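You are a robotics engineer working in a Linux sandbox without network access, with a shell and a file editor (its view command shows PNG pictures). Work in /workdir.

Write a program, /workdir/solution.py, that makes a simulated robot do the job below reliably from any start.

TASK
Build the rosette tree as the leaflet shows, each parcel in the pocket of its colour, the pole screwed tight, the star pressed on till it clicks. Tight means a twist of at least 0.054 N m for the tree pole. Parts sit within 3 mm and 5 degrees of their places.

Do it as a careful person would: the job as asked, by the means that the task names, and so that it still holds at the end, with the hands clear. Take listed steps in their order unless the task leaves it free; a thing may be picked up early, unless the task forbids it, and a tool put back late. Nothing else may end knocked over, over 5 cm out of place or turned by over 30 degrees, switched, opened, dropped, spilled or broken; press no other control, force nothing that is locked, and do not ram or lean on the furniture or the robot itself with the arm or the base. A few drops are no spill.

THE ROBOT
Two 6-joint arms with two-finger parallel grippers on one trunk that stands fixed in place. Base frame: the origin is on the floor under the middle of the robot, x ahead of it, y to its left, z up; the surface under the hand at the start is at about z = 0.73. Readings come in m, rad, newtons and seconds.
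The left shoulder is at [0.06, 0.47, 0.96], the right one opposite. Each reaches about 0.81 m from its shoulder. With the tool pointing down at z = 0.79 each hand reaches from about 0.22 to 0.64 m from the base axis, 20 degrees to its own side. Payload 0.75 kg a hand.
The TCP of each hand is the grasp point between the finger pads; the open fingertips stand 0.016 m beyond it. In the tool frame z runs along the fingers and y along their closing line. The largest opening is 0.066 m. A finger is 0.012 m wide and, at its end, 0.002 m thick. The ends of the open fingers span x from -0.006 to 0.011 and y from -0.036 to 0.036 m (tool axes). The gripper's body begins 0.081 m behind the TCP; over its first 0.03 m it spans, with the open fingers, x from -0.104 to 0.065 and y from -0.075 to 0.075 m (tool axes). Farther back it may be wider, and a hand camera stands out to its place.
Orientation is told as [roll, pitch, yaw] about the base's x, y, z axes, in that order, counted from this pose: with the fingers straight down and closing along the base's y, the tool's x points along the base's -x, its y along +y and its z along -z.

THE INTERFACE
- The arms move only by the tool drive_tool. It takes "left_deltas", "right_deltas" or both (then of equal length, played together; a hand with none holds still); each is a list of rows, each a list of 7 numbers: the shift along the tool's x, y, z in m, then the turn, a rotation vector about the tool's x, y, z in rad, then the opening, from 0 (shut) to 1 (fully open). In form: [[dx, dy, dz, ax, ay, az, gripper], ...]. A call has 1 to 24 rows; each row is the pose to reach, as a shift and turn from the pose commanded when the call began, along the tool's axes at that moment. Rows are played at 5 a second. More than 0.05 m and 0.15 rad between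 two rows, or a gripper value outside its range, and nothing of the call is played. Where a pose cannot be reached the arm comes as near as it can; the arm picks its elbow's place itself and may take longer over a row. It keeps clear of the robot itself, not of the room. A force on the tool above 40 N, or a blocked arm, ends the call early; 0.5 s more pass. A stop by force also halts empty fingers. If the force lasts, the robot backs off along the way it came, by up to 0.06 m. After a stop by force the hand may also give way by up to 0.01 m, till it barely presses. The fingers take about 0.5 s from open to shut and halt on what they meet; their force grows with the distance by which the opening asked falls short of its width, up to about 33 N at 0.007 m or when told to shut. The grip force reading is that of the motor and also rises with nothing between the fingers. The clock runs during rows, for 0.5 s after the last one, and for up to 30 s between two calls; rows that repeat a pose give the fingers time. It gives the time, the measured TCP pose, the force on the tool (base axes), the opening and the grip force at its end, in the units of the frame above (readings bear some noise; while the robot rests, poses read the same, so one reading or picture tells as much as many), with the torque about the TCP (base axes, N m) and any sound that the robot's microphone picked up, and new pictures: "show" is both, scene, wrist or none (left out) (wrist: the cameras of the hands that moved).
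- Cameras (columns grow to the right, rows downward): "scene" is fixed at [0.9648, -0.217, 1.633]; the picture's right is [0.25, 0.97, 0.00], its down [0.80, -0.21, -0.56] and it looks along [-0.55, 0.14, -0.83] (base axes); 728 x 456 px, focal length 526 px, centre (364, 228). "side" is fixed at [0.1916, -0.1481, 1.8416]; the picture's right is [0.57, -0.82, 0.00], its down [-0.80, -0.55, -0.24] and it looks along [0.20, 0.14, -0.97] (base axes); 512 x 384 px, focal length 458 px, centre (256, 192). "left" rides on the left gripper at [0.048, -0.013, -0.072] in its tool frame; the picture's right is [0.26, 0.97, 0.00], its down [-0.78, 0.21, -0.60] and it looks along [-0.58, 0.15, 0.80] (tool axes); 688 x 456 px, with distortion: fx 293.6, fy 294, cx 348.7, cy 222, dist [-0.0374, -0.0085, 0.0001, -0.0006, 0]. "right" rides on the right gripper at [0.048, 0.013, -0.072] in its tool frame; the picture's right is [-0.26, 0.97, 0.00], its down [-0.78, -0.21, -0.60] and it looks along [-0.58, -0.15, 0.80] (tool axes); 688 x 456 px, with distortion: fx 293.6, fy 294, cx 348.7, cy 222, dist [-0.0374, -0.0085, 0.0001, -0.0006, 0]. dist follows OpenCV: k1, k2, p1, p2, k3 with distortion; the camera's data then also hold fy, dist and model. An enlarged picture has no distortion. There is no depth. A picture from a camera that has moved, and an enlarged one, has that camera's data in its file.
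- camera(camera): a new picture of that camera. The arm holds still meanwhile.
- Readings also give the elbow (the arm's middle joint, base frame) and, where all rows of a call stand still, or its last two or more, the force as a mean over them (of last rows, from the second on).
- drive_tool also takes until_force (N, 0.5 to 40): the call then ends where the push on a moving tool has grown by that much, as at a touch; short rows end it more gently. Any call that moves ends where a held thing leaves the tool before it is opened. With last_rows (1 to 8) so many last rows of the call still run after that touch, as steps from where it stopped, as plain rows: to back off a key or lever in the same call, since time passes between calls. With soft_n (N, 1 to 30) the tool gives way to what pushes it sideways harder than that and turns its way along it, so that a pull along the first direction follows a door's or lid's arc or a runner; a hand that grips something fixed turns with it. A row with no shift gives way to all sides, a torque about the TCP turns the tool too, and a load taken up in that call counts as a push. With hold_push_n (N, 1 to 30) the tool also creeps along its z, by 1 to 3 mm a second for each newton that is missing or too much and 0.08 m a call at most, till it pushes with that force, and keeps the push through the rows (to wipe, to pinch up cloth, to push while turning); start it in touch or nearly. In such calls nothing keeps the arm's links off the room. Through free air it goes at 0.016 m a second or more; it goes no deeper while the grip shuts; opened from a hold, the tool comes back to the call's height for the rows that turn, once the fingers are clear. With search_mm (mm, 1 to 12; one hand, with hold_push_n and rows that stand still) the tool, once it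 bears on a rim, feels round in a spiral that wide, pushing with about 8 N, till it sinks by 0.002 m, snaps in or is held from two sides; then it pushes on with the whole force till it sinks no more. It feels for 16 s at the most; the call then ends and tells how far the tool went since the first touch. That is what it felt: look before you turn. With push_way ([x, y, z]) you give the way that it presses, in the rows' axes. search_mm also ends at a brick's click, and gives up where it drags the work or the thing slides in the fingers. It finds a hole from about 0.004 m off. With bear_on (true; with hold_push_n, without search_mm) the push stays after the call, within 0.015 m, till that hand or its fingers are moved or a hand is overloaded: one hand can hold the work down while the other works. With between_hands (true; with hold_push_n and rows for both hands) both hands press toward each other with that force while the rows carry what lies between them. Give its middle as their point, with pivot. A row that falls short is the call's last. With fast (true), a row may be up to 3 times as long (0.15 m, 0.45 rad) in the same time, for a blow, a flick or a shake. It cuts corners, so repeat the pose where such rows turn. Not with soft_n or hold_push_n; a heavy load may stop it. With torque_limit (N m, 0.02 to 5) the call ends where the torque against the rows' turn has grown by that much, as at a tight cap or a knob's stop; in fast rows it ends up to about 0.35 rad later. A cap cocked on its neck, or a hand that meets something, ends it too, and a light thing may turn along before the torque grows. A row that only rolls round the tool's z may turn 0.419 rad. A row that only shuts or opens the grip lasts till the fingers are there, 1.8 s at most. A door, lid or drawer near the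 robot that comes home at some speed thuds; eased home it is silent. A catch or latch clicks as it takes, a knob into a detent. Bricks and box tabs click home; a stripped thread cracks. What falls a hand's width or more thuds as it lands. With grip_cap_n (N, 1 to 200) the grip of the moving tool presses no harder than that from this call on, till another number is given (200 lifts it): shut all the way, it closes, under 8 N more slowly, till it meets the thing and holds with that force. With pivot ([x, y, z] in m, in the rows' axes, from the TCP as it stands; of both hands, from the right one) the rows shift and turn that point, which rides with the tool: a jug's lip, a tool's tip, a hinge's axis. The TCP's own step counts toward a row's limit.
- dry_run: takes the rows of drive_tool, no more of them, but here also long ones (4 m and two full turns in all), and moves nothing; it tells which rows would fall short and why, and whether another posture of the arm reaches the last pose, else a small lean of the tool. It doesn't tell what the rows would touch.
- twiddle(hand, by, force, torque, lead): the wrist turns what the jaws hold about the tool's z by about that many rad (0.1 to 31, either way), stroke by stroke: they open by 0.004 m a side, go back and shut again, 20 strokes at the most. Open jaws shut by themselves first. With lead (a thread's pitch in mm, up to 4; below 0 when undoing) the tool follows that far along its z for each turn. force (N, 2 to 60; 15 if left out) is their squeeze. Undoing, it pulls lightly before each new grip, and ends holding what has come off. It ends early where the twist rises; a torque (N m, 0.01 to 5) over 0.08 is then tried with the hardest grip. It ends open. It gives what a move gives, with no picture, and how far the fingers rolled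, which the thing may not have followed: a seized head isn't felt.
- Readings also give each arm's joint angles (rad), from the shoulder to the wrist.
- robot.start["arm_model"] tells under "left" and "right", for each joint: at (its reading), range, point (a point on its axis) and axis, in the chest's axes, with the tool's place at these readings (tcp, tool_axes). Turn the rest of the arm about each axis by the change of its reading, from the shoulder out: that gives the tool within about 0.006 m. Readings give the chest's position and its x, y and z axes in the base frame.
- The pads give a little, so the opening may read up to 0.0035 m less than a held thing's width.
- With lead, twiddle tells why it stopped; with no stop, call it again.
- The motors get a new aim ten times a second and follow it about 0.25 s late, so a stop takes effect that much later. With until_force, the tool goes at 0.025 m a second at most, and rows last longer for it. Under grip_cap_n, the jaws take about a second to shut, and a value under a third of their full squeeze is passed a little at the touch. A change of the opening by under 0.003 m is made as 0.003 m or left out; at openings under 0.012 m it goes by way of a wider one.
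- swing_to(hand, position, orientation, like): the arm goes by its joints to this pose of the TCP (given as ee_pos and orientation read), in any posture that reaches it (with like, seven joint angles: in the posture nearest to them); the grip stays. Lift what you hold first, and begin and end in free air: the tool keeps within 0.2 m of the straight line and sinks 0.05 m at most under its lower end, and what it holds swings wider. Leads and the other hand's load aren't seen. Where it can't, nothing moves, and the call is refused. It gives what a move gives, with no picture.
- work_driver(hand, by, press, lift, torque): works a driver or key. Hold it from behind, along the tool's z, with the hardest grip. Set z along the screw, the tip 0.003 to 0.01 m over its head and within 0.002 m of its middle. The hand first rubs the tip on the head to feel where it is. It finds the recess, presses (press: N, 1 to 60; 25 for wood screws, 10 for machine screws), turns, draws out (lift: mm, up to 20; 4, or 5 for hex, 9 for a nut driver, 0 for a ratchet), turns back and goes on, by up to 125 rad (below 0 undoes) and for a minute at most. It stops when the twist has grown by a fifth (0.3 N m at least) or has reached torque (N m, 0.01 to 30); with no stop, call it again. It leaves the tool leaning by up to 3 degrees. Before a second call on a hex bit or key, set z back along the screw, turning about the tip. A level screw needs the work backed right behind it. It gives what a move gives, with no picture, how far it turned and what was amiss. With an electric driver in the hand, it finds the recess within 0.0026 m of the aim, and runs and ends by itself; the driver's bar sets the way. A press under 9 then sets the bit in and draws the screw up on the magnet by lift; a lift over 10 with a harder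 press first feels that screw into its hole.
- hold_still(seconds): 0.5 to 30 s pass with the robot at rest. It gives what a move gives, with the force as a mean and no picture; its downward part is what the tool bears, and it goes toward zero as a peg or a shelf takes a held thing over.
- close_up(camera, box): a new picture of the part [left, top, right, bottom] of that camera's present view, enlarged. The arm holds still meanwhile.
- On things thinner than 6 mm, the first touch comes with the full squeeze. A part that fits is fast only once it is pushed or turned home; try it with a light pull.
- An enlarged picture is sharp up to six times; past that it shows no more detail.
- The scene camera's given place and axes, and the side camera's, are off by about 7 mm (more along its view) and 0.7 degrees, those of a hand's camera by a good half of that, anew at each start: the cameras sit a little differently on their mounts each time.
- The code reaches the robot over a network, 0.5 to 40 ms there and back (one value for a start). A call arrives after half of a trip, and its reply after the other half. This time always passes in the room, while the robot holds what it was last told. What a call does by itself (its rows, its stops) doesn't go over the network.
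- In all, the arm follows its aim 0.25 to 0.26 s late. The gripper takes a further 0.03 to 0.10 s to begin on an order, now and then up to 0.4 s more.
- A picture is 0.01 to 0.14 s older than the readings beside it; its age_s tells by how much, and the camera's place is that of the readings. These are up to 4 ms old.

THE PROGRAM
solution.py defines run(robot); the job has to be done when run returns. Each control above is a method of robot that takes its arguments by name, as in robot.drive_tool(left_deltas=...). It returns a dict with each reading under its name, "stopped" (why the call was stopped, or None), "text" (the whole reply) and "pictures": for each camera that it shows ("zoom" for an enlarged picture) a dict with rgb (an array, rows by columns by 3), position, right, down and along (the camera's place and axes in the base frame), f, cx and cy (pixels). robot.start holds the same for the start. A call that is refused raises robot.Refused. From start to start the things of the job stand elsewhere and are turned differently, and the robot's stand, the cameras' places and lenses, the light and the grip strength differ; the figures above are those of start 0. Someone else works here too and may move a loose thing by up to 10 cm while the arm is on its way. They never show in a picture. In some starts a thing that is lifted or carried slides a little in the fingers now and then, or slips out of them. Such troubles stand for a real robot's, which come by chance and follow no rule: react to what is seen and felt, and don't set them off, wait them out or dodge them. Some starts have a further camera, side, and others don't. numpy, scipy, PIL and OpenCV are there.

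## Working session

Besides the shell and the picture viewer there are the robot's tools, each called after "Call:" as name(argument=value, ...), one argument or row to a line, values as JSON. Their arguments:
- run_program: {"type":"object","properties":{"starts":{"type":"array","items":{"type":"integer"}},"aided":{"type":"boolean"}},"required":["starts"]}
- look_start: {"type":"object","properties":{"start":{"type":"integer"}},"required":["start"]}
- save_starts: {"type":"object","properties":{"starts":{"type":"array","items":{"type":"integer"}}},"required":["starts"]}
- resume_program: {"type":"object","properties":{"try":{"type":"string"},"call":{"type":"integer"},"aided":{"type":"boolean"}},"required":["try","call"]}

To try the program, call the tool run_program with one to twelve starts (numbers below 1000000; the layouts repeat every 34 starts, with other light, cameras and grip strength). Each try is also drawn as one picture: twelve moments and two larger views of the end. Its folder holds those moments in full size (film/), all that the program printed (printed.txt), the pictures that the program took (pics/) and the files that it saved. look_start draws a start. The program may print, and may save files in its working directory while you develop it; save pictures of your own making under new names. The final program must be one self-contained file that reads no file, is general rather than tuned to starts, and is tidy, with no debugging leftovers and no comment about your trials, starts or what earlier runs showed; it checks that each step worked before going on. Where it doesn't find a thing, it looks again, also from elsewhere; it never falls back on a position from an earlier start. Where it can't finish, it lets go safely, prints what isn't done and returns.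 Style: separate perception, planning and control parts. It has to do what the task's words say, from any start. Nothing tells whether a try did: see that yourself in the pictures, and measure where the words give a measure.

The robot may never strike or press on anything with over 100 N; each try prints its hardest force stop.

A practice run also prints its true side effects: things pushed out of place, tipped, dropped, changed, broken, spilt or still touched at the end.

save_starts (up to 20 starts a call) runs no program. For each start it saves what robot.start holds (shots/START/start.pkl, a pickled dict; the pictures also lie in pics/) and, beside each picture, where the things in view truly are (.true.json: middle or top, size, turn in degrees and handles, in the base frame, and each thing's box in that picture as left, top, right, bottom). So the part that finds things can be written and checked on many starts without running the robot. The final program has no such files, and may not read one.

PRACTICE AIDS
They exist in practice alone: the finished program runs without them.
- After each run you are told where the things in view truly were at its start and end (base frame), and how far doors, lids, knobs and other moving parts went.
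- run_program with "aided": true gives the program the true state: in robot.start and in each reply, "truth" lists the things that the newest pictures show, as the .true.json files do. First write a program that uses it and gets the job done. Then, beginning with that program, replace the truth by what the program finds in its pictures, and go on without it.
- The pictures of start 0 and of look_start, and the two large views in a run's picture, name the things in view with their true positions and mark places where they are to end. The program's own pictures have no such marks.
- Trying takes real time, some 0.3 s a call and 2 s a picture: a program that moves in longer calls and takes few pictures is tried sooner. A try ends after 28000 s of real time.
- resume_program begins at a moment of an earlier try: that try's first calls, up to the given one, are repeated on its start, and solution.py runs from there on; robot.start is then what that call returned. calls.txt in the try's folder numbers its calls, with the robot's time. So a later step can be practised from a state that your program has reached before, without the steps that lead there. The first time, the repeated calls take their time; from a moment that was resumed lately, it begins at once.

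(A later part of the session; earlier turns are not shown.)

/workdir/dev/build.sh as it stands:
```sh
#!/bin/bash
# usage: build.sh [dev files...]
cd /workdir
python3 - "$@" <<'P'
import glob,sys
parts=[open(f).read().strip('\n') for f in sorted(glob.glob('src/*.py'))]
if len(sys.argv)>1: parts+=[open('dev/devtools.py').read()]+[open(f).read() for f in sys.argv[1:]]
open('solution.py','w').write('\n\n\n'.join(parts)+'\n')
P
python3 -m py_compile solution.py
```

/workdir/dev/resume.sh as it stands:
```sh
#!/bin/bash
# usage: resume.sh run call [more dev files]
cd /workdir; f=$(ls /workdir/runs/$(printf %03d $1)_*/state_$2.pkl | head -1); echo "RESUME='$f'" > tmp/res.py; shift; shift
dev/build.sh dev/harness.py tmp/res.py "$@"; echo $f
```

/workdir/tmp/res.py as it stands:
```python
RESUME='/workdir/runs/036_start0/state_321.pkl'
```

```bash
cd /workdir && cat src/42_parts.py src/45_finder.py src/47_gauge.py
```

```text
# =============================================================================================
# The parts and where they are believed to be
# =============================================================================================

def block(half_x, half_y, low, high, corner=0):
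    """A box with rounded upright edges, from millimetres: its middle, half sizes and corner radius."""
    return Pose(None, [0, 0, (low + high) / 2000]), np.array([half_x, half_y, (high - low) / 2]) / 1000, corner / 1000


def drum(radius, low, high):
    return block(radius, radius, low, high, radius)


def turned_rests(rotation, height, period):
    return [(rot_z(a) @ rotation, height) for a in np.arange(0, period - 0.01, np.pi / 12)]


class Grasp:
    """The tool's pose in a part's frame, with a point between the pads on the part's axis.

    Lengths are given in millimetres. The closing fingers turn a `skew` away, which leaves the grasp
    `firm`. A grasp that is not `exact` only serves to shift a part.
    """

    def __init__(self, cost, width, lean, pad, height, turn=None, skew=0):
        R = tool_axes(0, lean)
        self.pose = Pose(rot_z(skew)) @ (turn or Pose()) @ Pose(R, (UP * height - R @ [pad[0], 1, pad[1]]) / 1000)
        self.cost, self.width, self.lean = cost + 5 * abs(skew), width * (1 + 0.7 * abs(skew)) / 1000, lean
        self.firm = Grasp(cost, width, lean, pad, height) if skew else self
        self.exact = not (turn or skew)


LEAN_COSTS = {0.92: 0, 0.78: 0, 0.65: 0.3, 1.05: 0.5, 1.25: 1, 1.5: 1, 0.5: 0.5, 0.3: 0.5, 0.1: 0.7,
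              -0.15: 1, -0.45: 2, -0.7: 3, -0.85: 3}


def tip_grasps(depth):
    return [Grasp(cost, 22, lean, (3.5 + 3 * math.sin(lean), 12.3), -depth) for lean, cost in LEAN_COSTS.items()]


class Part:
    """A loose part, with the pose in which it is believed to be and how far that may be off.

    middle:   the point on its axis that is seen as its middle from above
    rests:    its ways to lie on a level surface, each a rotation and the height of the middle
    wobble:   how far it may tilt from those
    turns:    in how many ways round its axis it looks the same
    blocks:   the room that it takes
    height:   by how much it makes the tree grow
    tip:      the point that meets its seat, or the pole, first
    squeeze:  the grip that it bears, in newtons
    sight:    the radius round the fingertips that a close picture of it takes in
    gripped:  its shape between the fingers, if that differs
    """

    wobble, turns, size, sight, gripped = 0.004, 24, "", 0.02, None

    def __init__(self, colour):
        self.colour, self.name = colour, f"{self.size} {colour} {self.kind}".strip()
        self.pose, self.spread, self.placed = None, None, False

    @property
    def centre(self):
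        return self.pose.apply([0, 0, self.middle])

    @property
    def tip(self):
        return -self.height * UP

    def blocks_at(self, pose):
        return [(pose, shape) for shape in self.blocks]

    def alike(self, pose):
        return [pose @ Pose(rot_z(2 * np.pi * k / self.turns)) for k in range(self.turns)]


class Parcel(Part):
    kind, solid, blocks, turns = "parcel", PARCEL, [block(13, 13, -24, 0)], 4
    radius, middle, height, squeeze, sight = 0.013, -0.012, 0.024, 8, 0.028
    rests = turned_rests(np.eye(3), 0.012, np.pi / 2)
    grasps = [Grasp(cost + more, 26, lean, (4, 10), -depth, skew=skew)
              for lean, cost in {0.35: 0, 0.6: 0.3, 0.1: 0.5, 0.8: 1, 0.95: 1.5, -0.25: 1.5, -0.55: 3}.items()
              for depth, more in [(6, 0), (2, 1)] for skew in (0, -0.2, 0.2, -0.4, 0.4)]


class Pole(Part):
    kind, solid, blocks, wobble = "pole", POLE, [drum(5, -236.5, 0)], 0.04
    radius, middle, height, squeeze, sight = 0.005, -0.22, POLE_LENGTH, 15, 0.13
    rests, tip = [(np.eye(3), 0.017)], -(POLE_LENGTH + STUD_LENGTH) * UP
    grasps = [Grasp(cost + more, 14, lean, (3.5, 6), -depth)
              for lean, cost in [(1.4, 0), (1.2, 1)] for depth, more in [(105, 0), (60, 1)]]


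class Trunk(Part):
    kind, solid, blocks = "trunk", TRUNK, [drum(13, -50, 0)]
    radius, middle, height, squeeze, sight = 0.013, -0.025, 0.05, 14, 0.045
    rests = [(np.eye(3), 0.025)] + turned_rests(rot_y(np.pi / 2), 0.013, np.pi)
    grasps = [Grasp(cost, 26, lean, (3.5, 8), -10) for lean, cost in LEAN_COSTS.items()]


class Bead(Part):
    kind, solid, blocks = "bead", BEAD, [drum(11, -10, 0)]
    radius, middle, height, squeeze = 0.010, -0.005, 0.01, 8
    rests, grasps = [(np.eye(3), 0.005)], tip_grasps(4.5)


class Rosette(Part):
    kind, middle, height, squeeze, grasps = "rosette", -0.017, 0.015, 1, tip_grasps(5.8)

    def __init__(self, rank):
        self.size = ["giant", "huge", "large", "medium", "small", "little", "tiny"][rank]
        super().__init__(["green", "cream"][rank % 2])
        radius, foot = 68 - 7.2 * rank, 24 - 0.6 * rank
        self.solid, self.blocks = rosette_solid(radius, foot), [drum(11, -15, 0), drum(radius, -foot, -11)]
        self.radius, self.rests = radius / 1000, [(np.eye(3), foot / 1000 + self.middle)]
        self.gripped = rosette_solid(radius, foot, 0.9)


class Star(Part):
    kind, solid, turns, wobble, tip = "star", STAR, 2, 0.1, np.zeros(3)
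    blocks = [drum(10, 0, 16), block(4, 15, 6, 28), block(4, 8, 28, 52)]
    radius, middle, height, squeeze, sight = 0.013, 0.008, 0.0135, 14, 0.042
    rests = turned_rests(rot_y(np.pi / 2 + 0.14), 0.0108, 2 * np.pi) + turned_rests(np.eye(3), 0.008, np.pi)
    grasps = [Grasp(cost + more + abs(spin), 29, lean, (3, 9), height,
                    Pose().turned(rot_exp([spin, 0, 0]), UP * 0.027) if spin else None)
              for lean, cost in {1.4: 0, 1.57: 0.3, 1.15: 1, -1.4: 1, -1.57: 1.3, -1.15: 2}.items()
              for height, more in [(14, 0), (19, 0.5)] for spin in (0, 0.8 * np.pi, -0.8 * np.pi)]


class Scene:
    """The workplace: the mat's corners, the leaflet, base, cup and small posts, and the parts in order."""

    def __init__(self):
        self.mat = self.leaflet = self.base = self.cup = None
        self.posts, self.pole = [], Pole("wooden")
        self.parts = [Parcel(colour) for colour, _ in POCKETS] + [self.pole, Trunk("brown")]
        for rank in range(7):
            self.parts += [Rosette(rank), Bead("red") if rank < 6 else Star("gold")]

    @property
    def mat_top(self):
        return self.base.p[2] - BASE_HEIGHT

    def loose(self):
        return [part for part in self.parts if not part.placed]

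    def due(self):
        """The loose parts of which any may be placed next: the parcels in any order, then the leaflet's next one."""
        wanted = self.parts[len(self.parts) - len(self.loose())]
        return [part for part in self.loose() if part.name == wanted.name or part.kind == wanted.kind == "parcel"]

    def beyond_mat(self, point):
        """How far a point lies outside the mat, and the way out across the nearest edge."""
        outside = np.r_[self.mat[0] - point[:2], point[:2] - self.mat[1]]
        return outside.max(), level([np.pi, -np.pi / 2, 0, np.pi / 2][outside.argmax()])

    def resting_poses(self, part, xy):
        """The ways in which a part can lie at a place, flat or leaning on the mat's edge, with their spreads."""
        (beyond, out), step, slack = self.beyond_mat(xy), MAT - TABLE, 0.004
        tilts = np.linspace(1.0, math.asin(min(0.8, step / (2 * part.radius))), 100)
        for rotation, height in part.rests:
            ways = [(0.0, 0.0)] * int(beyond < slack) + [(-step, 0.0)] * int(beyond > part.radius - slack)
            overhangs = step / np.tan(tilts) - part.radius * np.cos(tilts) + height * np.sin(tilts)
            if -slack < beyond < overhangs[-1] + slack:
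                leaning = np.interp(beyond + slack * np.array([-1, 0, 1]), np.maximum.accumulate(overhangs), tilts)
                ways += [(part.radius * math.sin(tilt) - step, tilt) for tilt in leaning]
            for foot, tilt in ways:
                R, wobble = rot_exp(np.cross(UP, out) * tilt) @ rotation, part.wobble + tilt ** 2 / 2
                yield (Pose(R, np.r_[xy, self.mat_top + foot + height * math.cos(tilt)] - R[:, 2] * part.middle),
                       [0.006, 0.006, 0.003, wobble, wobble, 0.3])

    def seats(self, part):
        """The poses in which a part is where it belongs."""
        if part.kind == "parcel":
            pockets = [self.base @ Pose(None, floor + UP * part.height) for colour, floor in POCKETS if colour == part.colour]
            return [pocket for pocket in pockets
                    if all(other.pose.gap(pocket)[0] > 0.03 for other in self.parts if other.placed)]
        if part.kind == "pole":
            return [self.base @ Pose(None, UP * POLE_LENGTH)]
        grown = sum(other.height for other in self.parts[self.parts.index(self.pole) + 1:] if other.placed)
        depth = part.height if part.kind == "star" else POLE_LENGTH - grown - part.height
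        return [Pose(rot_between(self.base.R[:, 2], self.pole.pose.R[:, 2]) @ self.base.R, self.pole.pose.apply(-UP * depth))]

    def screens(self):
        """The tall things that hide others."""
        return [(LEAFLET, self.leaflet)] + [(part.solid, part.pose) for part in self.parts if part.placed]

    def others(self, but):
        """All the parts that may hide one of them."""
        return [(part.solid, part.pose) for part in self.parts if part.pose and part is not but]

    def ground(self):
        """The table, the mat and the deck on which the robot's arms stand, as blocks with their frames."""
        half = (self.mat[1] - self.mat[0]) * 500
        return [(Pose(None, [0.6, 0, self.mat_top + TABLE - MAT]), block(1000, 1500, -200, 0)),
                (Pose(None, np.r_[self.mat.mean(0), self.mat_top]), block(*half, -200, 0)),
                (Pose(None, [-0.11, 0, 0.845]), block(300, 1000, -300, 0))]

    def tree(self):
        """The base in its fence and what has been put on it."""
        return [(self.base, block(*size)) for size in [(60, 60, -30, 0), (70, 28, -30, -10), (28, 70, -30, -10)]] + [
            shape for part in self.parts if part.placed for shape in part.blocks_at(part.pose)]

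    def things(self, but=None):
        """All else that stands on the table."""
        fixed = [(self.leaflet @ Pose(None, [0.05, 0, 0]), block(50, 218, 0, 335))]
        fixed += [(post, drum(4, -20, 0)) for post in self.posts] + [(self.cup, drum(15, -32, 0))] * bool(self.cup)
        return fixed + [shape for part in self.loose() if part.pose and part is not but for shape in part.blocks_at(part.pose)]
# =============================================================================================
# Perception: finding things
# =============================================================================================

def find_leaflet(points):
    """The pose of the middle of the leaflet's foot, from the many features on its sloping face."""
    points = points[(points[:, 2] > MAT + 0.05) & (points[:, 0] > 0.5) & (points[:, 0] < 0.95)]
    if len(points) < 30:
        raise Trouble("the leaflet is not in sight")
    trios = points[np.random.default_rng(0).integers(len(points), size=(200, 3))]
    normals = unit(np.cross(trios[:, 1] - trios[:, 0], trios[:, 2] - trios[:, 0]) + 1e-12)
    near = np.abs(points @ normals.T - (trios[:, 0] * normals).sum(1)) < 0.003
    face = points[near[:, near.sum(0).argmax()]]
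    middle = face.mean(0)
    behind = np.linalg.svd(face - middle, full_matrices=False)[2][2]
    behind *= -np.sign(behind[2])
    across = unit(np.cross(UP, behind))
    upward = np.cross(behind, across)
    middle += across * np.percentile((face - middle) @ across, [0.5, 99.5]).mean()
    return Pose(np.c_[behind, across, upward], middle - upward * (middle[2] - MAT) / upward[2])


def best_fit(solid, views, guesses, reach, screens=()):
    """The best supported fit of a solid that starts from one of several poses with their spreads."""
    fits = [Fit(solid, views, pose, spread, 0.002, screens).search(reach, 0.002) for pose, spread in guesses]
    fits = sorted(fits, key=lambda fit: -fit.score)[:4]
    return max((fit.refine((0.003, 0.002, 0.0012, 0.0008)) for fit in fits), key=lambda fit: fit.support)


class Finder:
    """Finds things in a set of wide pictures: by colour on maps first, then by their edges."""

    ORDER = ["rosette", "star", "parcel", "trunk", "bead", "pole"]

    def __init__(self, scene, views, casts, screens):
        self.scene, self.layers, self.screens = scene, [], screens
        for view in views:
            logarithm = np.log(view.rgb.astype(np.float32) + 6) - casts[view.side]
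            logarithm -= np.percentile(logarithm[::4, ::4].mean(2)[clear_share(view)[::4, ::4] > 0], 70)
            self.layers.append((view, logarithm, clear_share(view, screens)))
        self.lowest, self.low, self.high = (TopView(self.layers, height) for height in (0.737, 0.746, 0.758))
        self.open = (self.lowest.seen & self.high.seen).astype(np.uint8)

    def views_of(self, point, count=4):
        """The views that show a point best."""
        def merit(layer):
            view, _, clear = layer
            return sample(clear, view.project(point)[None, None])[0, 0] / np.linalg.norm(point - view.pose.p)
        return [layer[0] for layer in sorted(self.layers, key=merit)[::-1][:count] if merit(layer) > 0]

    def strike_out(self, solid, pose, margin=3):
        """Keeps further finds away from the place of a known thing."""
        outline = cv2.convexHull(TopView.cell(pose.apply(solid.quads.reshape(-1, 3)))[:, ::-1].astype(np.int32))
        cv2.fillConvexPoly(self.open, outline, 0)
        cv2.polylines(self.open, [outline], True, 0, 2 * margin)

    def peaks(self, score, least, count=12):
        """The places of the highest scores where nothing has been found yet."""
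        score = np.where(self.open, score, 0)
        for _ in range(count):
            cell = np.unravel_index(score.argmax(), score.shape)
            if score[cell] < least:
                break
            yield TopView.place(cell)
            cv2.circle(score, (int(cell[1]), int(cell[0])), 12, 0, -1)

    def find_mat(self):
        """The corners of the rectangle that holds most grey and least wood."""
        grey = 1 - 2 * np.clip(self.low.share("wood") + self.low.share("brown"), 0, 1)
        grey = np.where(self.low.seen & (self.low.light > -0.45), grey, 0)
        ends = [(200, 450), (300, 900)]
        for axis in (1, 0, 1):
            running = np.cumsum(np.take(grey, range(*ends[1 - axis]), 1 - axis).sum(1 - axis))
            last = (running - np.minimum.accumulate(running)).argmax()
            ends[axis] = running[:last].argmin(), last
        return TopView.place(np.array(ends).T + 0.5)

    def find_base(self):
        """The base's pose, turned so that its pockets' colours are those of POCKETS."""
        shares = {colour: self.high.share(colour) for colour in ("brown", "red", "blue")}
        for xy in self.peaks(cv2.blur(np.maximum.reduce(list(shares.values())), (120, 120)), 0.4):
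            guesses = [(Pose(R, np.r_[xy, height]), [0.006] * 3 + [0.02, 0.02, 0.3])
                       for R, height in turned_rests(rot_z(-np.pi / 4), MAT + BASE_HEIGHT, np.pi / 2)]
            fit = best_fit(BASE, self.views_of(guesses[0][0].p, 6), guesses, 0.01)
            if fit.support > 0.5:
                def agreement(pose):
                    return sum(mean_within(shares[colour], 8)[tuple(TopView.cell(pose.apply(place)))]
                               for colour, place in POCKETS)
                return max((fit.pose @ Pose(rot_z(a)) for a in (0, np.pi / 2)), key=agreement)
        raise Trouble("the base is not in sight")

    def likeness(self, part):
        """A map of how much each cell looks like the middle of a part, and the least that counts."""
        size = part.radius * 1000
        if part.kind == "rosette":
            green = self.low.share("green")
            if part.colour == "green":
                return mean_within(green, size - 2, 14) - mean_within(green, size + 8, size + 2), 0.65
            return self.low.spokes(size - 4, 15) - self.low.spokes(size + 3, size - 3) / 2 - mean_within(green, size), 0.3
        tint, inner, outer, least = {"parcel": (part.colour, 15, 22, 0.25), "star": ("gold", 7, 14, 0.3),
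                                     "trunk": ("brown", 12, 28, 0.4), "bead": ("red", 11, 16, 0.2),
                                     "pole": ("wood", 13, 22, 0.3)}[part.kind]
        shares = [top.share(tint) for top in (self.low, self.lowest if part.kind == "bead" else self.high)]
        if part.kind == "parcel":
            shares = [cv2.morphologyEx(share, cv2.MORPH_CLOSE, np.ones((7, 7))) for share in shares]
        return np.maximum(*(mean_within(s, inner) - mean_within(s, outer + 6, outer) for s in shares)), least

    def fit(self, part, guesses, reach):
        """Sets a part's pose if the pictures show it near one of the guesses."""
        views = self.views_of(guesses[0][0].apply(part.solid.quads.mean((0, 1))))
        fit = best_fit(part.solid, views, guesses, reach, self.screens)
        if fit.support > (0.3 if part.kind == "rosette" else 0.42):
            part.pose, part.spread = fit.pose, np.diag(fit.prior) ** -0.5
            self.strike_out(part.solid, part.pose)

    def find_parts(self, parts):
        """Confirms the parts that have a pose, unless their place is out of sight, and seeks the others."""
        self.strike_out(BASE, self.scene.base, 10)
        for part in parts:
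            if part.pose and len(self.views_of(part.centre)) > 1:
                guess, part.pose = part.pose, None
                self.fit(part, [(guess, part.spread)], 0.004)
        for part in sorted((part for part in parts if not part.pose), key=lambda part: self.ORDER.index(part.kind)):
            for xy in self.peaks(*self.likeness(part)):
                self.fit(part, list(self.scene.resting_poses(part, xy)), 0.008)
                if part.pose:
                    break
        if self.scene.cup is None and self.scene.pole.pose:
            self.scene.cup = Pose(None, np.r_[self.scene.pole.centre[:2], self.scene.mat_top + 0.032])

    def find_posts(self):
        """The poses of small wooden pegs that stand on the mat."""
        wood, posts = self.low.share("wood"), []
        for xy in self.peaks(mean_within(wood, 4) - 2 * mean_within(wood, 12, 7), 0.15):
            guess = Pose(None, np.r_[xy, self.scene.mat_top + 0.009])
            fit = best_fit(POST, self.views_of(guess.p), [(guess, [0.005] * 3 + [0.004] * 3)], 0.006, self.screens)
            posts += [fit.pose] * int(fit.support > 0.6)
        return posts
# =============================================================================================
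# Perception: measuring things from close by
# =============================================================================================

def sight_axes(view, point):
    """The line of sight to a point, and the level and the rising direction square to it."""
    ray = unit(point - view.pose.p)
    side = unit(np.cross(UP, ray))
    return np.array([ray, side, np.cross(ray, side)])


def gauge(solid, views, pose, spread, reach, screens=()):
    """Fits a solid to close views, seeking it across the first line of sight and then along it."""
    ray, side, rise = sight_axes(views[0], pose.apply(solid.quads.mean((0, 1))))
    steep = ray[2] < -0.35
    axes = np.array([side, np.cross(side, UP) if steep else rise])
    fits = [Fit(solid, views, pose, spread, screens=screens).refine()]
    for radius in (reach, 0.003):
        fit = Fit(solid, views[:1], pose, spread, screens=screens).search(radius, radius / 8, axes).refine()
        if len(views) > 1:
            fit = Fit(solid, views, fit.pose, spread, screens=screens).search(0.006, 0.0007, np.array([ray, side])).refine()
        fits.append(fit)
    return max(fits, key=lambda fit: fit.support)


def gauge_held(solid, view, pose, screens=()):
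    """Fits a solid between the fingers. It may have slid down or tipped, but hardly come nearer."""
    ray, side, rise = sight_axes(view, view.tool.p)
    closing = view.tool.R[:, 1]
    shifts = 0.003 ** 2 * np.outer(UP, UP) + 0.0007 ** 2 * (np.eye(3) - np.outer(ray, ray)) + 0.00015 ** 2 * np.eye(3)
    turns = 0.1 ** 2 * np.outer(closing, closing) + 0.03 ** 2 * np.eye(3)
    prior = np.linalg.inv(np.block([[shifts, np.zeros((3, 3))], [np.zeros((3, 3)), turns]]))
    return Fit(solid, [view], pose, prior, screens=screens).search(0.005, 0.0006, np.array([side, UP])).refine()


def gauge_gap(view, base, screens):
    """How high the pole's foot stands over the base: the uppermost edge that crosses the pole's front."""
    _, side, _ = sight_axes(view, base.p)
    angles = np.linspace(-0.9, 0.9, 25)[:, None]
    arc = base.p + 0.005 * (np.cos(angles) * np.cross(UP, side) + np.sin(angles) * side)
    arc = arc[in_sight(view, arc - 0.001 * UP, screens)]
    if len(arc) < 5:
        raise Trouble("the pole's foot is hidden")
    heights = np.arange(-0.001, 0.009, 0.0001)
    colours = np.log(sample(view.blurred(1), view.project(arc + heights[:, None, None] * base.R[:, 2])) + 6).mean(1)
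    edges = np.linalg.norm(colours[4:] - colours[:-4], axis=1)
    return heights[2:-2][edges > 0.12].max(initial=0.0) - 0.0002
```

```bash
cd /workdir && cat src/50_plan.py src/52_sights.py src/55_choose.py; cat dev/devtools.py
```

```text
# =============================================================================================
# Planning: free room and routes
# =============================================================================================

class Room:
    """Blocks to keep clear of, each given with its frame."""

    def __init__(self, blocks):
        poses = [frame @ middle for frame, (middle, _, _) in blocks]
        self.R, self.p = np.array([pose.R for pose in poses]), np.array([pose.p for pose in poses])
        self.half, self.corner = (np.array([shape[k] for _, shape in blocks]) for k in (1, 2))

    def distances(self, points, which=slice(None)):
        corner = self.corner[which, None]
        x, y, z = np.moveaxis(np.abs((points - self.p[which, None]) @ self.R[which]) - self.half[which, None], 2, 0)
        x, y = x + corner, y + corner
        side = np.hypot(np.maximum(x, 0), np.maximum(y, 0)) + np.minimum(np.maximum(x, y), 0) - corner
        return np.hypot(np.maximum(side, 0), np.maximum(z, 0)) + np.minimum(np.maximum(side, z), 0)

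    def clearance(self, balls):
        """The least distance of any ball, given as place and radius, from any block."""
        rough = (self.distances(balls[::17, :3]) - balls[::17, 3]).min(1)
        return (self.distances(balls[:, :3], rough < rough.min() + 0.035) - balls[:, 3]).min()


class Figure:
    """An arm's hand at some opening, with its load, as balls that grow with their distance from the fingertips."""

    def __init__(self, arm, opening, loaded=False):
        self.arm = arm
        points = [arm.body, fingers(opening).cloud(0.006)]
        if loaded and arm.part:
            points.append(arm.hold.apply(arm.part.solid.cloud(0.009)))
        points = np.concatenate(points)
        self.balls = np.c_[points, 0.035 * np.maximum(np.linalg.norm(points - [0, 0, 0.012], axis=1) - 0.025, 0)]

    def at(self, q):
        elbow, wrist, tool, _ = self.arm.links.chain(q)
        forearm = np.c_[np.linspace(wrist, elbow, 18), np.full(18, 0.04)]
        return np.r_[forearm, np.c_[tool.apply(self.balls[:, :3]), self.balls[:, 3]]]


def arm_blocks(arm, q):
    """An arm as an obstacle for the other one."""
    elbow, wrist, tool, _ = arm.links.chain(q)
    return [(tool, block(35, 60, -75, 17, 25)), (tool @ Pose(None, [-0.024, 0, 0]), block(90, 75, -230, -70, 30)),
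            (Pose(rot_between(UP, unit(elbow - wrist)), wrist), drum(45, -30, 330))]


def joint_runs(links, poses):
    """The joint angles along some poses, for each posture of the wrist that gets through them all."""
    for roll in (0.0, np.pi):
        run = [np.full(6, roll)]
        for pose in poses:
            run.append(links.inverse(pose, run[-1]))
            if run[-1] is None:
                return
        run = np.array(run[1:])
        if links.within_limits(run) and (np.abs(np.diff(run, axis=0)) < 1).all():
            yield run


def posture_cost(links, run):
    """Grows as the arm nears its full stretch or the wrist its straight pose, where it moves badly."""
    stretch = np.linalg.norm(np.array([links.chain(q)[1] for q in run]) - links.shoulder, axis=1).max()
    bend = np.abs(run[:, 4]).min() * (np.ptp(np.sign(run[:, 4])) == 0)
    if stretch > 0.598 or bend < 0.12:
        return np.inf
    return (max(0, stretch - 0.56) / 0.022) ** 2 + (max(0, 0.5 - bend) / 0.2) ** 2 + 0.05 * (run[0, 3] ** 2 + run[0, 5] ** 2)


def detours(links, q):
    """Postures round about one: with the tool drawn back, aside and up, and with the arm folded."""
    tool, axes = links.forward(q), np.array([-level(q[0]), level(q[0] + np.pi / 2), UP])
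    shifts = itertools.product((0, 0.06, 0.16), (-0.05, 0, 0.05), (0, 0.04, 0.1, 0.2))
    postures = [links.inverse(tool.shifted(np.array(shift) @ axes), q) for shift in shifts] + [np.r_[q[0], -0.55, 1.7, q[3:]]]
    return [q for q in postures if q is not None and links.within_limits(q)]


def route(figure, room, start, goal):
    """Joint waypoints from one posture to another that keep clear of the room."""
    links, lever, margin = figure.arm.links, np.array([0.6, 0.6, 0.45, 0.2, 0.3, 0.13]), 0.02
    ends = [(q, room.clearance(figure.at(q))) for q in (start, goal)]

    def length(a, b):
        return np.linalg.norm((b - a) * lever, axis=-1)

    def spare(q):
        need = min(margin, *(min(clear, 0.7 * clear) - 0.001 + 0.12 * length(q, end) for end, clear in ends))
        return room.clearance(figure.at(q)) - need

    def free(a, b):
        gone, whole = 0.0, length(a, b)
        while gone < whole:
            left = spare(a + (b - a) * gone / whole)
            if left < 0:
                return False
            gone += max(0.006, 0.6 * left)
        return True

    if free(start, goal):
        return [goal]
    stops = np.array([start, goal] + [q for q in detours(links, start) + detours(links, goal) if spare(q) > 0])
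    costs, tried = length(stops[:, None], stops) + 0.05, set()
    while True:
        total, before = dijkstra(costs, indices=1, return_predecessors=True)
        if np.isinf(total[0]):
            raise Trouble(f"no free route for the {figure.arm.side} arm")
        way = [0]
        while way[-1] != 1:
            way.append(before[way[-1]])
        for i, j in set(zip(way, way[1:])) - tried:
            tried.add((i, j))
            if not free(stops[i], stops[j]):
                costs[i, j] = costs[j, i] = np.inf
        if np.isfinite(costs[way[:-1], way[1:]]).all():
            return stops[way[1:]]
# =============================================================================================
# Planning: where to look from
# =============================================================================================

SURVEY = [(0.30, 0.42, 1.02, 0.0, -0.25), (0.42, 0.54, 0.98, -0.2, 0.0), (0.54, 0.42, 1.06, 0.1, 0.0),
          (0.42, 0.42, 0.98, 0.5, 0.0), (0.42, 0.30, 0.92, 1.1, 0.3), (0.35, 0.25, 0.87, 0.6, 0.2),
          (0.23, 0.30, 0.98, 0.0, -0.3), (0.33, 0.22, 0.98, 0.2, -0.2), (0.28, 0.00, 0.93, 0.9, 0.1),
          (0.36, 0.05, 0.95, 0.1, 0.15), (0.40, 0.12, 0.90, 0.9, 0.6), (0.40, 0.20, 1.02, 0.2, 0.8),
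          (0.50, 0.20, 1.07, 0.3, 0.1), (0.50, 0.10, 1.07, 0.7, 0.4), (0.58, 0.32, 1.07, 0.4, 0.15)]
PARKED = (0.25, 0.5, 1.1, 0.0, 0.3)


def posture(arm, x, outward, z, inward, lean):
    """An arm's joints for a pose that is given for either side alike."""
    side = np.sign(arm.links.shoulder[1])
    return arm.links.inverse(Pose(tool_axes(-side * inward, lean), [x, side * outward, z]))


def survey_postures(arm, count):
    """The postures of an arm's survey; they are different ones each time."""
    change = np.array([0.025, 0.04, 0.02, 0.25, 0.1]) * np.sin(count * np.array([2.0, 1.3, 0.5, 4.4, 3.6]))
    postures = [posture(arm, *(stop + change)) for stop in SURVEY]
    return [q for q in postures if q is not None and arm.links.within_limits(q)]


def poses_around(tool, backs, sides, ups):
    """A tool's pose, shifted by millimetres away from where its camera looks, sideways and up."""
    side = tool.R[:, 1]
    axes = np.array([np.cross(UP, side), side, UP]) / 1000
    return [tool.shifted(np.array(shift) @ axes) for shift in itertools.product(backs, sides, ups)]


def poses_facing(arm, point):
    """Tool poses that point at a place from some way off, on an arm's side of it."""
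    headings = math.atan2(*(point - arm.links.shoulder)[1::-1]) + np.linspace(-1, 1, 7)
    return [backed_off(Pose(tool_axes(heading, lean), point), distance)
            for heading, lean, distance in itertools.product(headings, (0.45, 0.75, 1.0), (0.07, 0.12, 0.18))]


def insight(arm, tool, solid, pose, screens):
    """What a picture taken at a tool pose would tell about a solid's place, as an information matrix."""
    camera = arm.camera_at(tool)
    points = pose.apply(solid.outline(pose.inverse().apply(camera.pose.p), 0.003)[0])
    screens = [*screens, (fingers(arm.width), tool)] + ([(arm.part.solid, tool @ arm.hold)] if arm.part else [])
    ray = points.mean(0) - camera.pose.p
    return in_sight(camera, points, screens, 15).mean() ** 3 * (np.eye(3) - np.outer(unit(ray), unit(ray))) / (ray @ ray)


def vantages(arm, room, tools, near, target, screens, last=None):
    """The joints for the two tool poses that together show a target, a solid with its pose, best.

    With a `last` pose from which it will be seen in any case, only one more is chosen.
    """
    figure, options = Figure(arm, arm.width, loaded=True), []
    for tool in tools:
        q = arm.links.inverse(tool, near)
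        if q is not None and arm.links.within_limits(q) and (cost := posture_cost(arm.links, q[None])) < 6:
            told = insight(arm, tool, *target, screens)
            if np.trace(told) > 8 and room.clearance(figure.at(q)) > 0.01:
                options.append((told / (1 + cost), [q]))
    pairs = itertools.product(options, [(insight(arm, last, *target, screens), [])]) if last else itertools.combinations(options, 2)
    best = max(pairs, key=lambda pair: np.linalg.eigvalsh(pair[0][0] + pair[1][0])[0], default=None)
    if not best:
        raise Trouble(f"the {arm.side} arm finds no place to look from")
    return best[0][1] + best[1][1]
# =============================================================================================
# Planning: which hand takes and puts a part, and how
# =============================================================================================

Run = collections.namedtuple("Run", "cost arm grasp opening poses joints")
Run.__doc__ = "A way for the tool through some poses that has been found reachable and free."
Errand = collections.namedtuple("Errand", "cost part take spot")
Errand.__doc__ = "A part to take, and the pose to put it down in, or None if it goes to its seat."

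HOVER, BACK_OFF, WIDE_GAP, NARROW_GAP = 0.06, 0.055, 0.014, 0.008


def cheapest(options):
    return min(filter(None, options), key=lambda option: option.cost, default=None)


def backed_off(tool, distance=BACK_OFF):
    return tool.shifted(-distance * tool.R[:, 2])


def best_run(arm, grasp, candidates, near, apart, gap=WIDE_GAP):
    """The best of some lists of poses; the hand may graze the blocks `near` and shuns those `apart`."""
    rated = [Run(posture_cost(arm.links, joints), arm, grasp, grasp.width + gap, poses, joints)
             for poses in candidates for joints in joint_runs(arm.links, poses)]
    figure, near, apart, best = Figure(arm, grasp.width + gap), Room(near), Room(apart), None
    for run in sorted(rated, key=lambda run: run.cost):
        if run.cost >= (best.cost if best else 20):
            break
        least = 0.02
        for balls in map(figure.at, run.joints[::-1]):
            least = min(least, apart.clearance(balls))
            if least < 0.001 or near.clearance(balls) < -0.0025:
                break
        else:
            best = cheapest([best, run._replace(cost=run.cost + ((0.02 - least) / 0.012) ** 4)])
    return best


class Planner:
    RELAY_COST = 4

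    def __init__(self, scene, arms):
        self.scene, self.arms = scene, arms

    def other(self, arm):
        return next(other for other in self.arms if other is not arm)

    def room(self, arm, more=()):
        """All that an arm has to keep clear of."""
        scene, other = self.scene, self.other(arm)
        load = other.part.blocks_at(other.pose @ other.hold) if other.part else []
        return Room([*scene.ground(), *scene.tree(), *scene.things(), *arm_blocks(other, other.q), *load, *more])

    def take(self, arm, part, grasp, lying):
        """The best way down to a part that lies, or is to lie, in some pose."""
        scene, tools = self.scene, [pose @ grasp.pose for pose in part.alike(lying)]
        if part.kind == "pole":
            candidates = [[backed_off(tool), tool.shifted(UP * HOVER), tool] for tool in tools]
        else:
            candidates = [[tool.shifted(UP * HOVER * share) for share in (1, 0.35, 0)] for tool in tools]
        near, apart = scene.ground() + part.blocks_at(lying), scene.tree() + scene.things(part)
        for gap, cost in [(WIDE_GAP, grasp.cost), (NARROW_GAP, grasp.cost + 2)]:
            run = best_run(arm, grasp, candidates, near, apart, gap)
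            if run:
                return run._replace(cost=run.cost + cost)

    def put(self, arm, part, grasp, hold):
        """The best way to bring a part to its seat and to leave it; `hold` is its pose in the tool's frame."""
        scene, candidates = self.scene, []
        if part.kind == "pole":
            return self.stroke(arm, grasp, hold)
        for seat in scene.seats(part):
            rise = 0.04 if part.kind == "parcel" else scene.pole.pose.p[2] - seat.p[2] + part.height + 0.025
            for tool in (pose @ hold.inverse() for pose in part.alike(seat)):
                candidates.append([tool.shifted(seat.R[:, 2] * rise * share) for share in (1, 0.6, 0.3, 0)] + [backed_off(tool)])
        return best_run(arm, grasp, candidates, scene.ground() + scene.tree(), scene.things(part))

    def stroke(self, arm, grasp, hold):
        """The longest good clockwise turn of the hand round the standing pole."""
        scene, pole = self.scene, self.scene.pole
        tools = [pose @ hold.inverse() for pose in pole.alike(scene.seats(pole)[0])][::-1] * 2
        for count in range(7, 2, -1):
            candidates = [[tools[k].shifted(UP * 0.04)] + tools[k:k + count] for k in range(pole.turns)]
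            run = best_run(arm, grasp, candidates, scene.ground(), scene.tree() + scene.things(pole))
            if run and run.cost < 15 - 1.5 * count:
                return run._replace(cost=run.cost + 1.5 * (7 - count))

    def seating_costs(self, part):
        """What it costs to seat a part, for each arm and grasp with which that can be done."""
        return {(arm, grasp): run.cost for arm in self.arms for grasp in part.grasps
                if grasp.exact and (run := self.put(arm, part, grasp, grasp.pose.inverse()))}

    def direct(self, part, lying, costs):
        """The best way to take a part so that it can go straight to its seat."""
        best = None
        for (arm, grasp), cost in sorted(costs.items(), key=lambda item: item[1] + item[0][1].cost):
            if not best or cost + grasp.cost < best.cost:
                take = self.take(arm, part, grasp, lying)
                best = cheapest([best, take and Errand(take.cost + cost, part, take, None)])
        return best

    def spots(self, part):
        """Poses in which a part can lie on free mat before the tree, those with most room first."""
        scene = self.scene
        low, high = scene.mat + np.array([[1], [-1]]) * (0.03 if part.kind == "rosette" else 0.05)
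        grid = np.mgrid[low[0]:high[0]:0.015, low[1]:high[1]:0.015].reshape(2, -1).T
        grid = grid[(grid[:, 0] < scene.base.p[0]) & (np.linalg.norm(grid - scene.base.p[:2], axis=1) > 0.13)]
        points = np.c_[grid, np.full(len(grid), scene.mat_top + 0.004)]
        size = np.linalg.norm(part.solid.quads - [0, 0, part.middle], axis=2).max()
        spare = Room(scene.tree() + scene.things(part)).distances(points).min(0) - size
        while spare.max(initial=0) > 0.004:
            point = points[np.minimum(spare, 0.04).argmax()]
            spare[np.linalg.norm(points - point, axis=1) < 0.04] = 0
            yield from (Pose(R, point + UP * (height - 0.004) - R[:, 2] * part.middle)
                        for R, height in part.rests[::4] if height == part.rests[0][1])

    def relay(self, part, costs, limit=np.inf, takes=None):
        """The best way to shift a part to a spot from which it can be taken for its seat."""
        takes = takes or [self.take(arm, part, grasp, part.pose) for arm in self.arms for grasp in part.grasps]
        takes, best = sorted(filter(None, takes), key=lambda run: run.cost)[:5], None
        for count, spot in enumerate(self.spots(part) if takes else ()):
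            if limit < self.RELAY_COST + takes[0].cost + count / 8:
                break
            onward = self.direct(part, spot, costs)
            for take in takes if onward else ():
                cost = self.RELAY_COST + take.cost + onward.cost
                down = cost < limit and self.take(take.arm, part, take.grasp.firm, spot)
                if down and cost + down.cost - down.grasp.cost < limit:
                    limit = cost + down.cost - down.grasp.cost
                    best = Errand(limit, part, take, spot)
        return best

    def errand(self, wanted):
        """The best errand that brings on a part like the wanted one, or None."""
        parts = [part for part in self.scene.loose() if part.name == wanted.name and part.pose]
        costs = self.seating_costs(wanted)
        best = cheapest(self.direct(part, part.pose, costs) for part in parts)
        for part in parts if wanted.kind != "pole" else ():
            if not best or best.cost > 2 * self.RELAY_COST:
                best = cheapest([best, self.relay(part, costs, best.cost if best else np.inf)])
        return best

    def rescue(self):
        """An errand that shifts a part now which the growing tree would put out of reach, or None."""
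        loose = self.scene.loose()
        poses, hard = [part.pose for part in loose], []
        for wanted in loose:
            errand = self.errand(wanted)
            part = errand.part if errand else next(part for part in self.scene.loose() if part.name == wanted.name)
            if part.pose and part.kind != "pole" and (not errand or errand.cost > 3 * self.RELAY_COST):
                hard.append((part, self.seating_costs(part), errand.cost - self.RELAY_COST if errand else np.inf))
            part.pose, part.placed = self.scene.seats(part)[0], True
        for part, pose in zip(loose, poses):
            part.pose, part.placed = pose, False
        return next(filter(None, (self.relay(*case) for case in hard)), None)
import pickle, time, os, sys
np.set_printoptions(precision=4, suppress=True, linewidth=200)
class Rec:
    """records calls"""
    def __init__(s, robot): s._r=robot; s.start=robot.start; s.Refused=robot.Refused; s.log=[]; s.n=0; s.n0=0
    def __getattr__(s, name):
        f=getattr(s._r,name)
        def call(**kw):
            r=f(**kw); s.n+=1
            with open('calls.log','a') as o:
                o.write(f"#{s.n+s.n0} {name} "+str({k:(len(v) if k.endswith('deltas') else v) for k,v in kw.items()})[:200]+' | '+' ; '.join(l for l in r.get('text','').split('\n') if not l.startswith(('left_','right_','chest')))+'\n')
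            return r
        return call
def view_pack(v):
    d={k:x for k,x in v.__dict__.items() if k not in('cache','screens')}
    for k in list(d):
        if isinstance(d[k],Pose): d[k]=('pose',d[k].R,d[k].p)
    d['rgb']=cv2.imencode('.png',v.rgb)[1]
    return d
def view_unpack(d):
    v=View.__new__(View); v.__dict__.update({k:(Pose(x[1],x[2]) if isinstance(x,tuple) and len(x)==3 and isinstance(x[0],str) else x) for k,x in d.items()}); v.rgb=cv2.imdecode(d['rgb'],1); v.cache={}; v.screens=[(fingers(v.width),v.tool)] if hasattr(v,'width') else []; return v
def save_views(name, views, **extra): pickle.dump(dict(views=[view_pack(v) for v in views], **extra), open(name,'wb'))
def load_views(name):
    d=pickle.load(open(name,'rb')); d['views']=[view_unpack(v) for v in d['views']]; return d
```

```bash
cd /workdir && dev/resume.sh 38 1319
```

```text
/workdir/runs/038_start0/state_1319.pkl
```

Call:
resume_program(
  try="038_start0",
  call=1319,
)

```text
start 0: the program ran to its end; ended at 1582 s after 88 calls; force stops 1, the hardest at 40 N; side effects: none; picture: runs/039_start0/film.png
truly, at the start (base frame, m): red toy parcel middle [0.318, -0.072, 0.751], turned -155.0 degrees; blue toy parcel middle [0.427, -0.046, 0.751], turned -165.0 degrees; red toy parcel middle [0.321, -0.022, 0.751], turned -6.0 degrees; blue toy parcel middle [0.343, -0.232, 0.751], turned 9.0 degrees; tree trunk middle [0.616, 0.114, 0.764], turned 150.0 degrees; giant green rosette middle [0.578, 0.24, 0.751], turned 95.0 degrees; red spacer bead middle [0.413, 0.221, 0.744], turned 21.0 degrees; huge cream rosette middle [0.611, -0.36, 0.751], turned 88.0 degrees; red spacer bead middle [0.328, 0.241, 0.744], turned -9.0 degrees; large green rosette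 middle [0.492, -0.217, 0.75], turned -90.0 degrees; red spacer bead middle [0.337, 0.279, 0.744], turned -85.0 degrees; medium cream rosette middle [0.428, 0.086, 0.75], turned 88.0 degrees; red spacer bead middle [0.412, -0.005, 0.744], turned -90.0 degrees; small green rosette middle [0.464, -0.419, 0.747], turned 159.0 degrees; red spacer bead middle [0.386, -0.063, 0.744], turned 180.0 degrees; little cream rosette middle [0.445, 0.31, 0.745], turned -69.0 degrees
truly, at the end (base frame, m): red toy parcel middle [0.557, -0.096, 0.765], turned -180.0 degrees; blue toy parcel middle [0.557, -0.025, 0.765], turned -180.0 degrees; red toy parcel middle [0.486, -0.025, 0.765], turned -90.0 degrees; blue toy parcel middle [0.486, -0.097, 0.765], turned -180.0 degrees; tree trunk middle [0.521, -0.06, 0.786], turned 113.0 degrees; giant green rosette middle [0.522, -0.061, 0.814], turned 64.0 degrees; red spacer bead middle [0.521, -0.061, 0.955], turned 11.0 degrees; huge cream rosette middle [0.521, -0.061, 0.839], turned 104.0 degrees; red spacer bead middle [0.521, -0.061, 0.93], turned 37.0 degrees; large green rosette middle [0.521, -0.061, 0.864], turned -134.0 degrees; red spacer bead middle [0.522, -0.061, 0.905], turned -51.0 degrees; medium cream rosette middle [0.521, -0.061, 0.889], turned 127.0 degrees; red spacer bead middle [0.521, -0.061, 0.88], turned -50.0 degrees; small green rosette middle [0.522, -0.061, 0.914], turned 172.0 degrees; red spacer bead middle [0.521, -0.061, 0.856], turned 173.0 degrees; little cream rosette middle [0.521, -0.061, 0.94], turned -98.0 degrees
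left [] None
calls 1406 real 1735s
```

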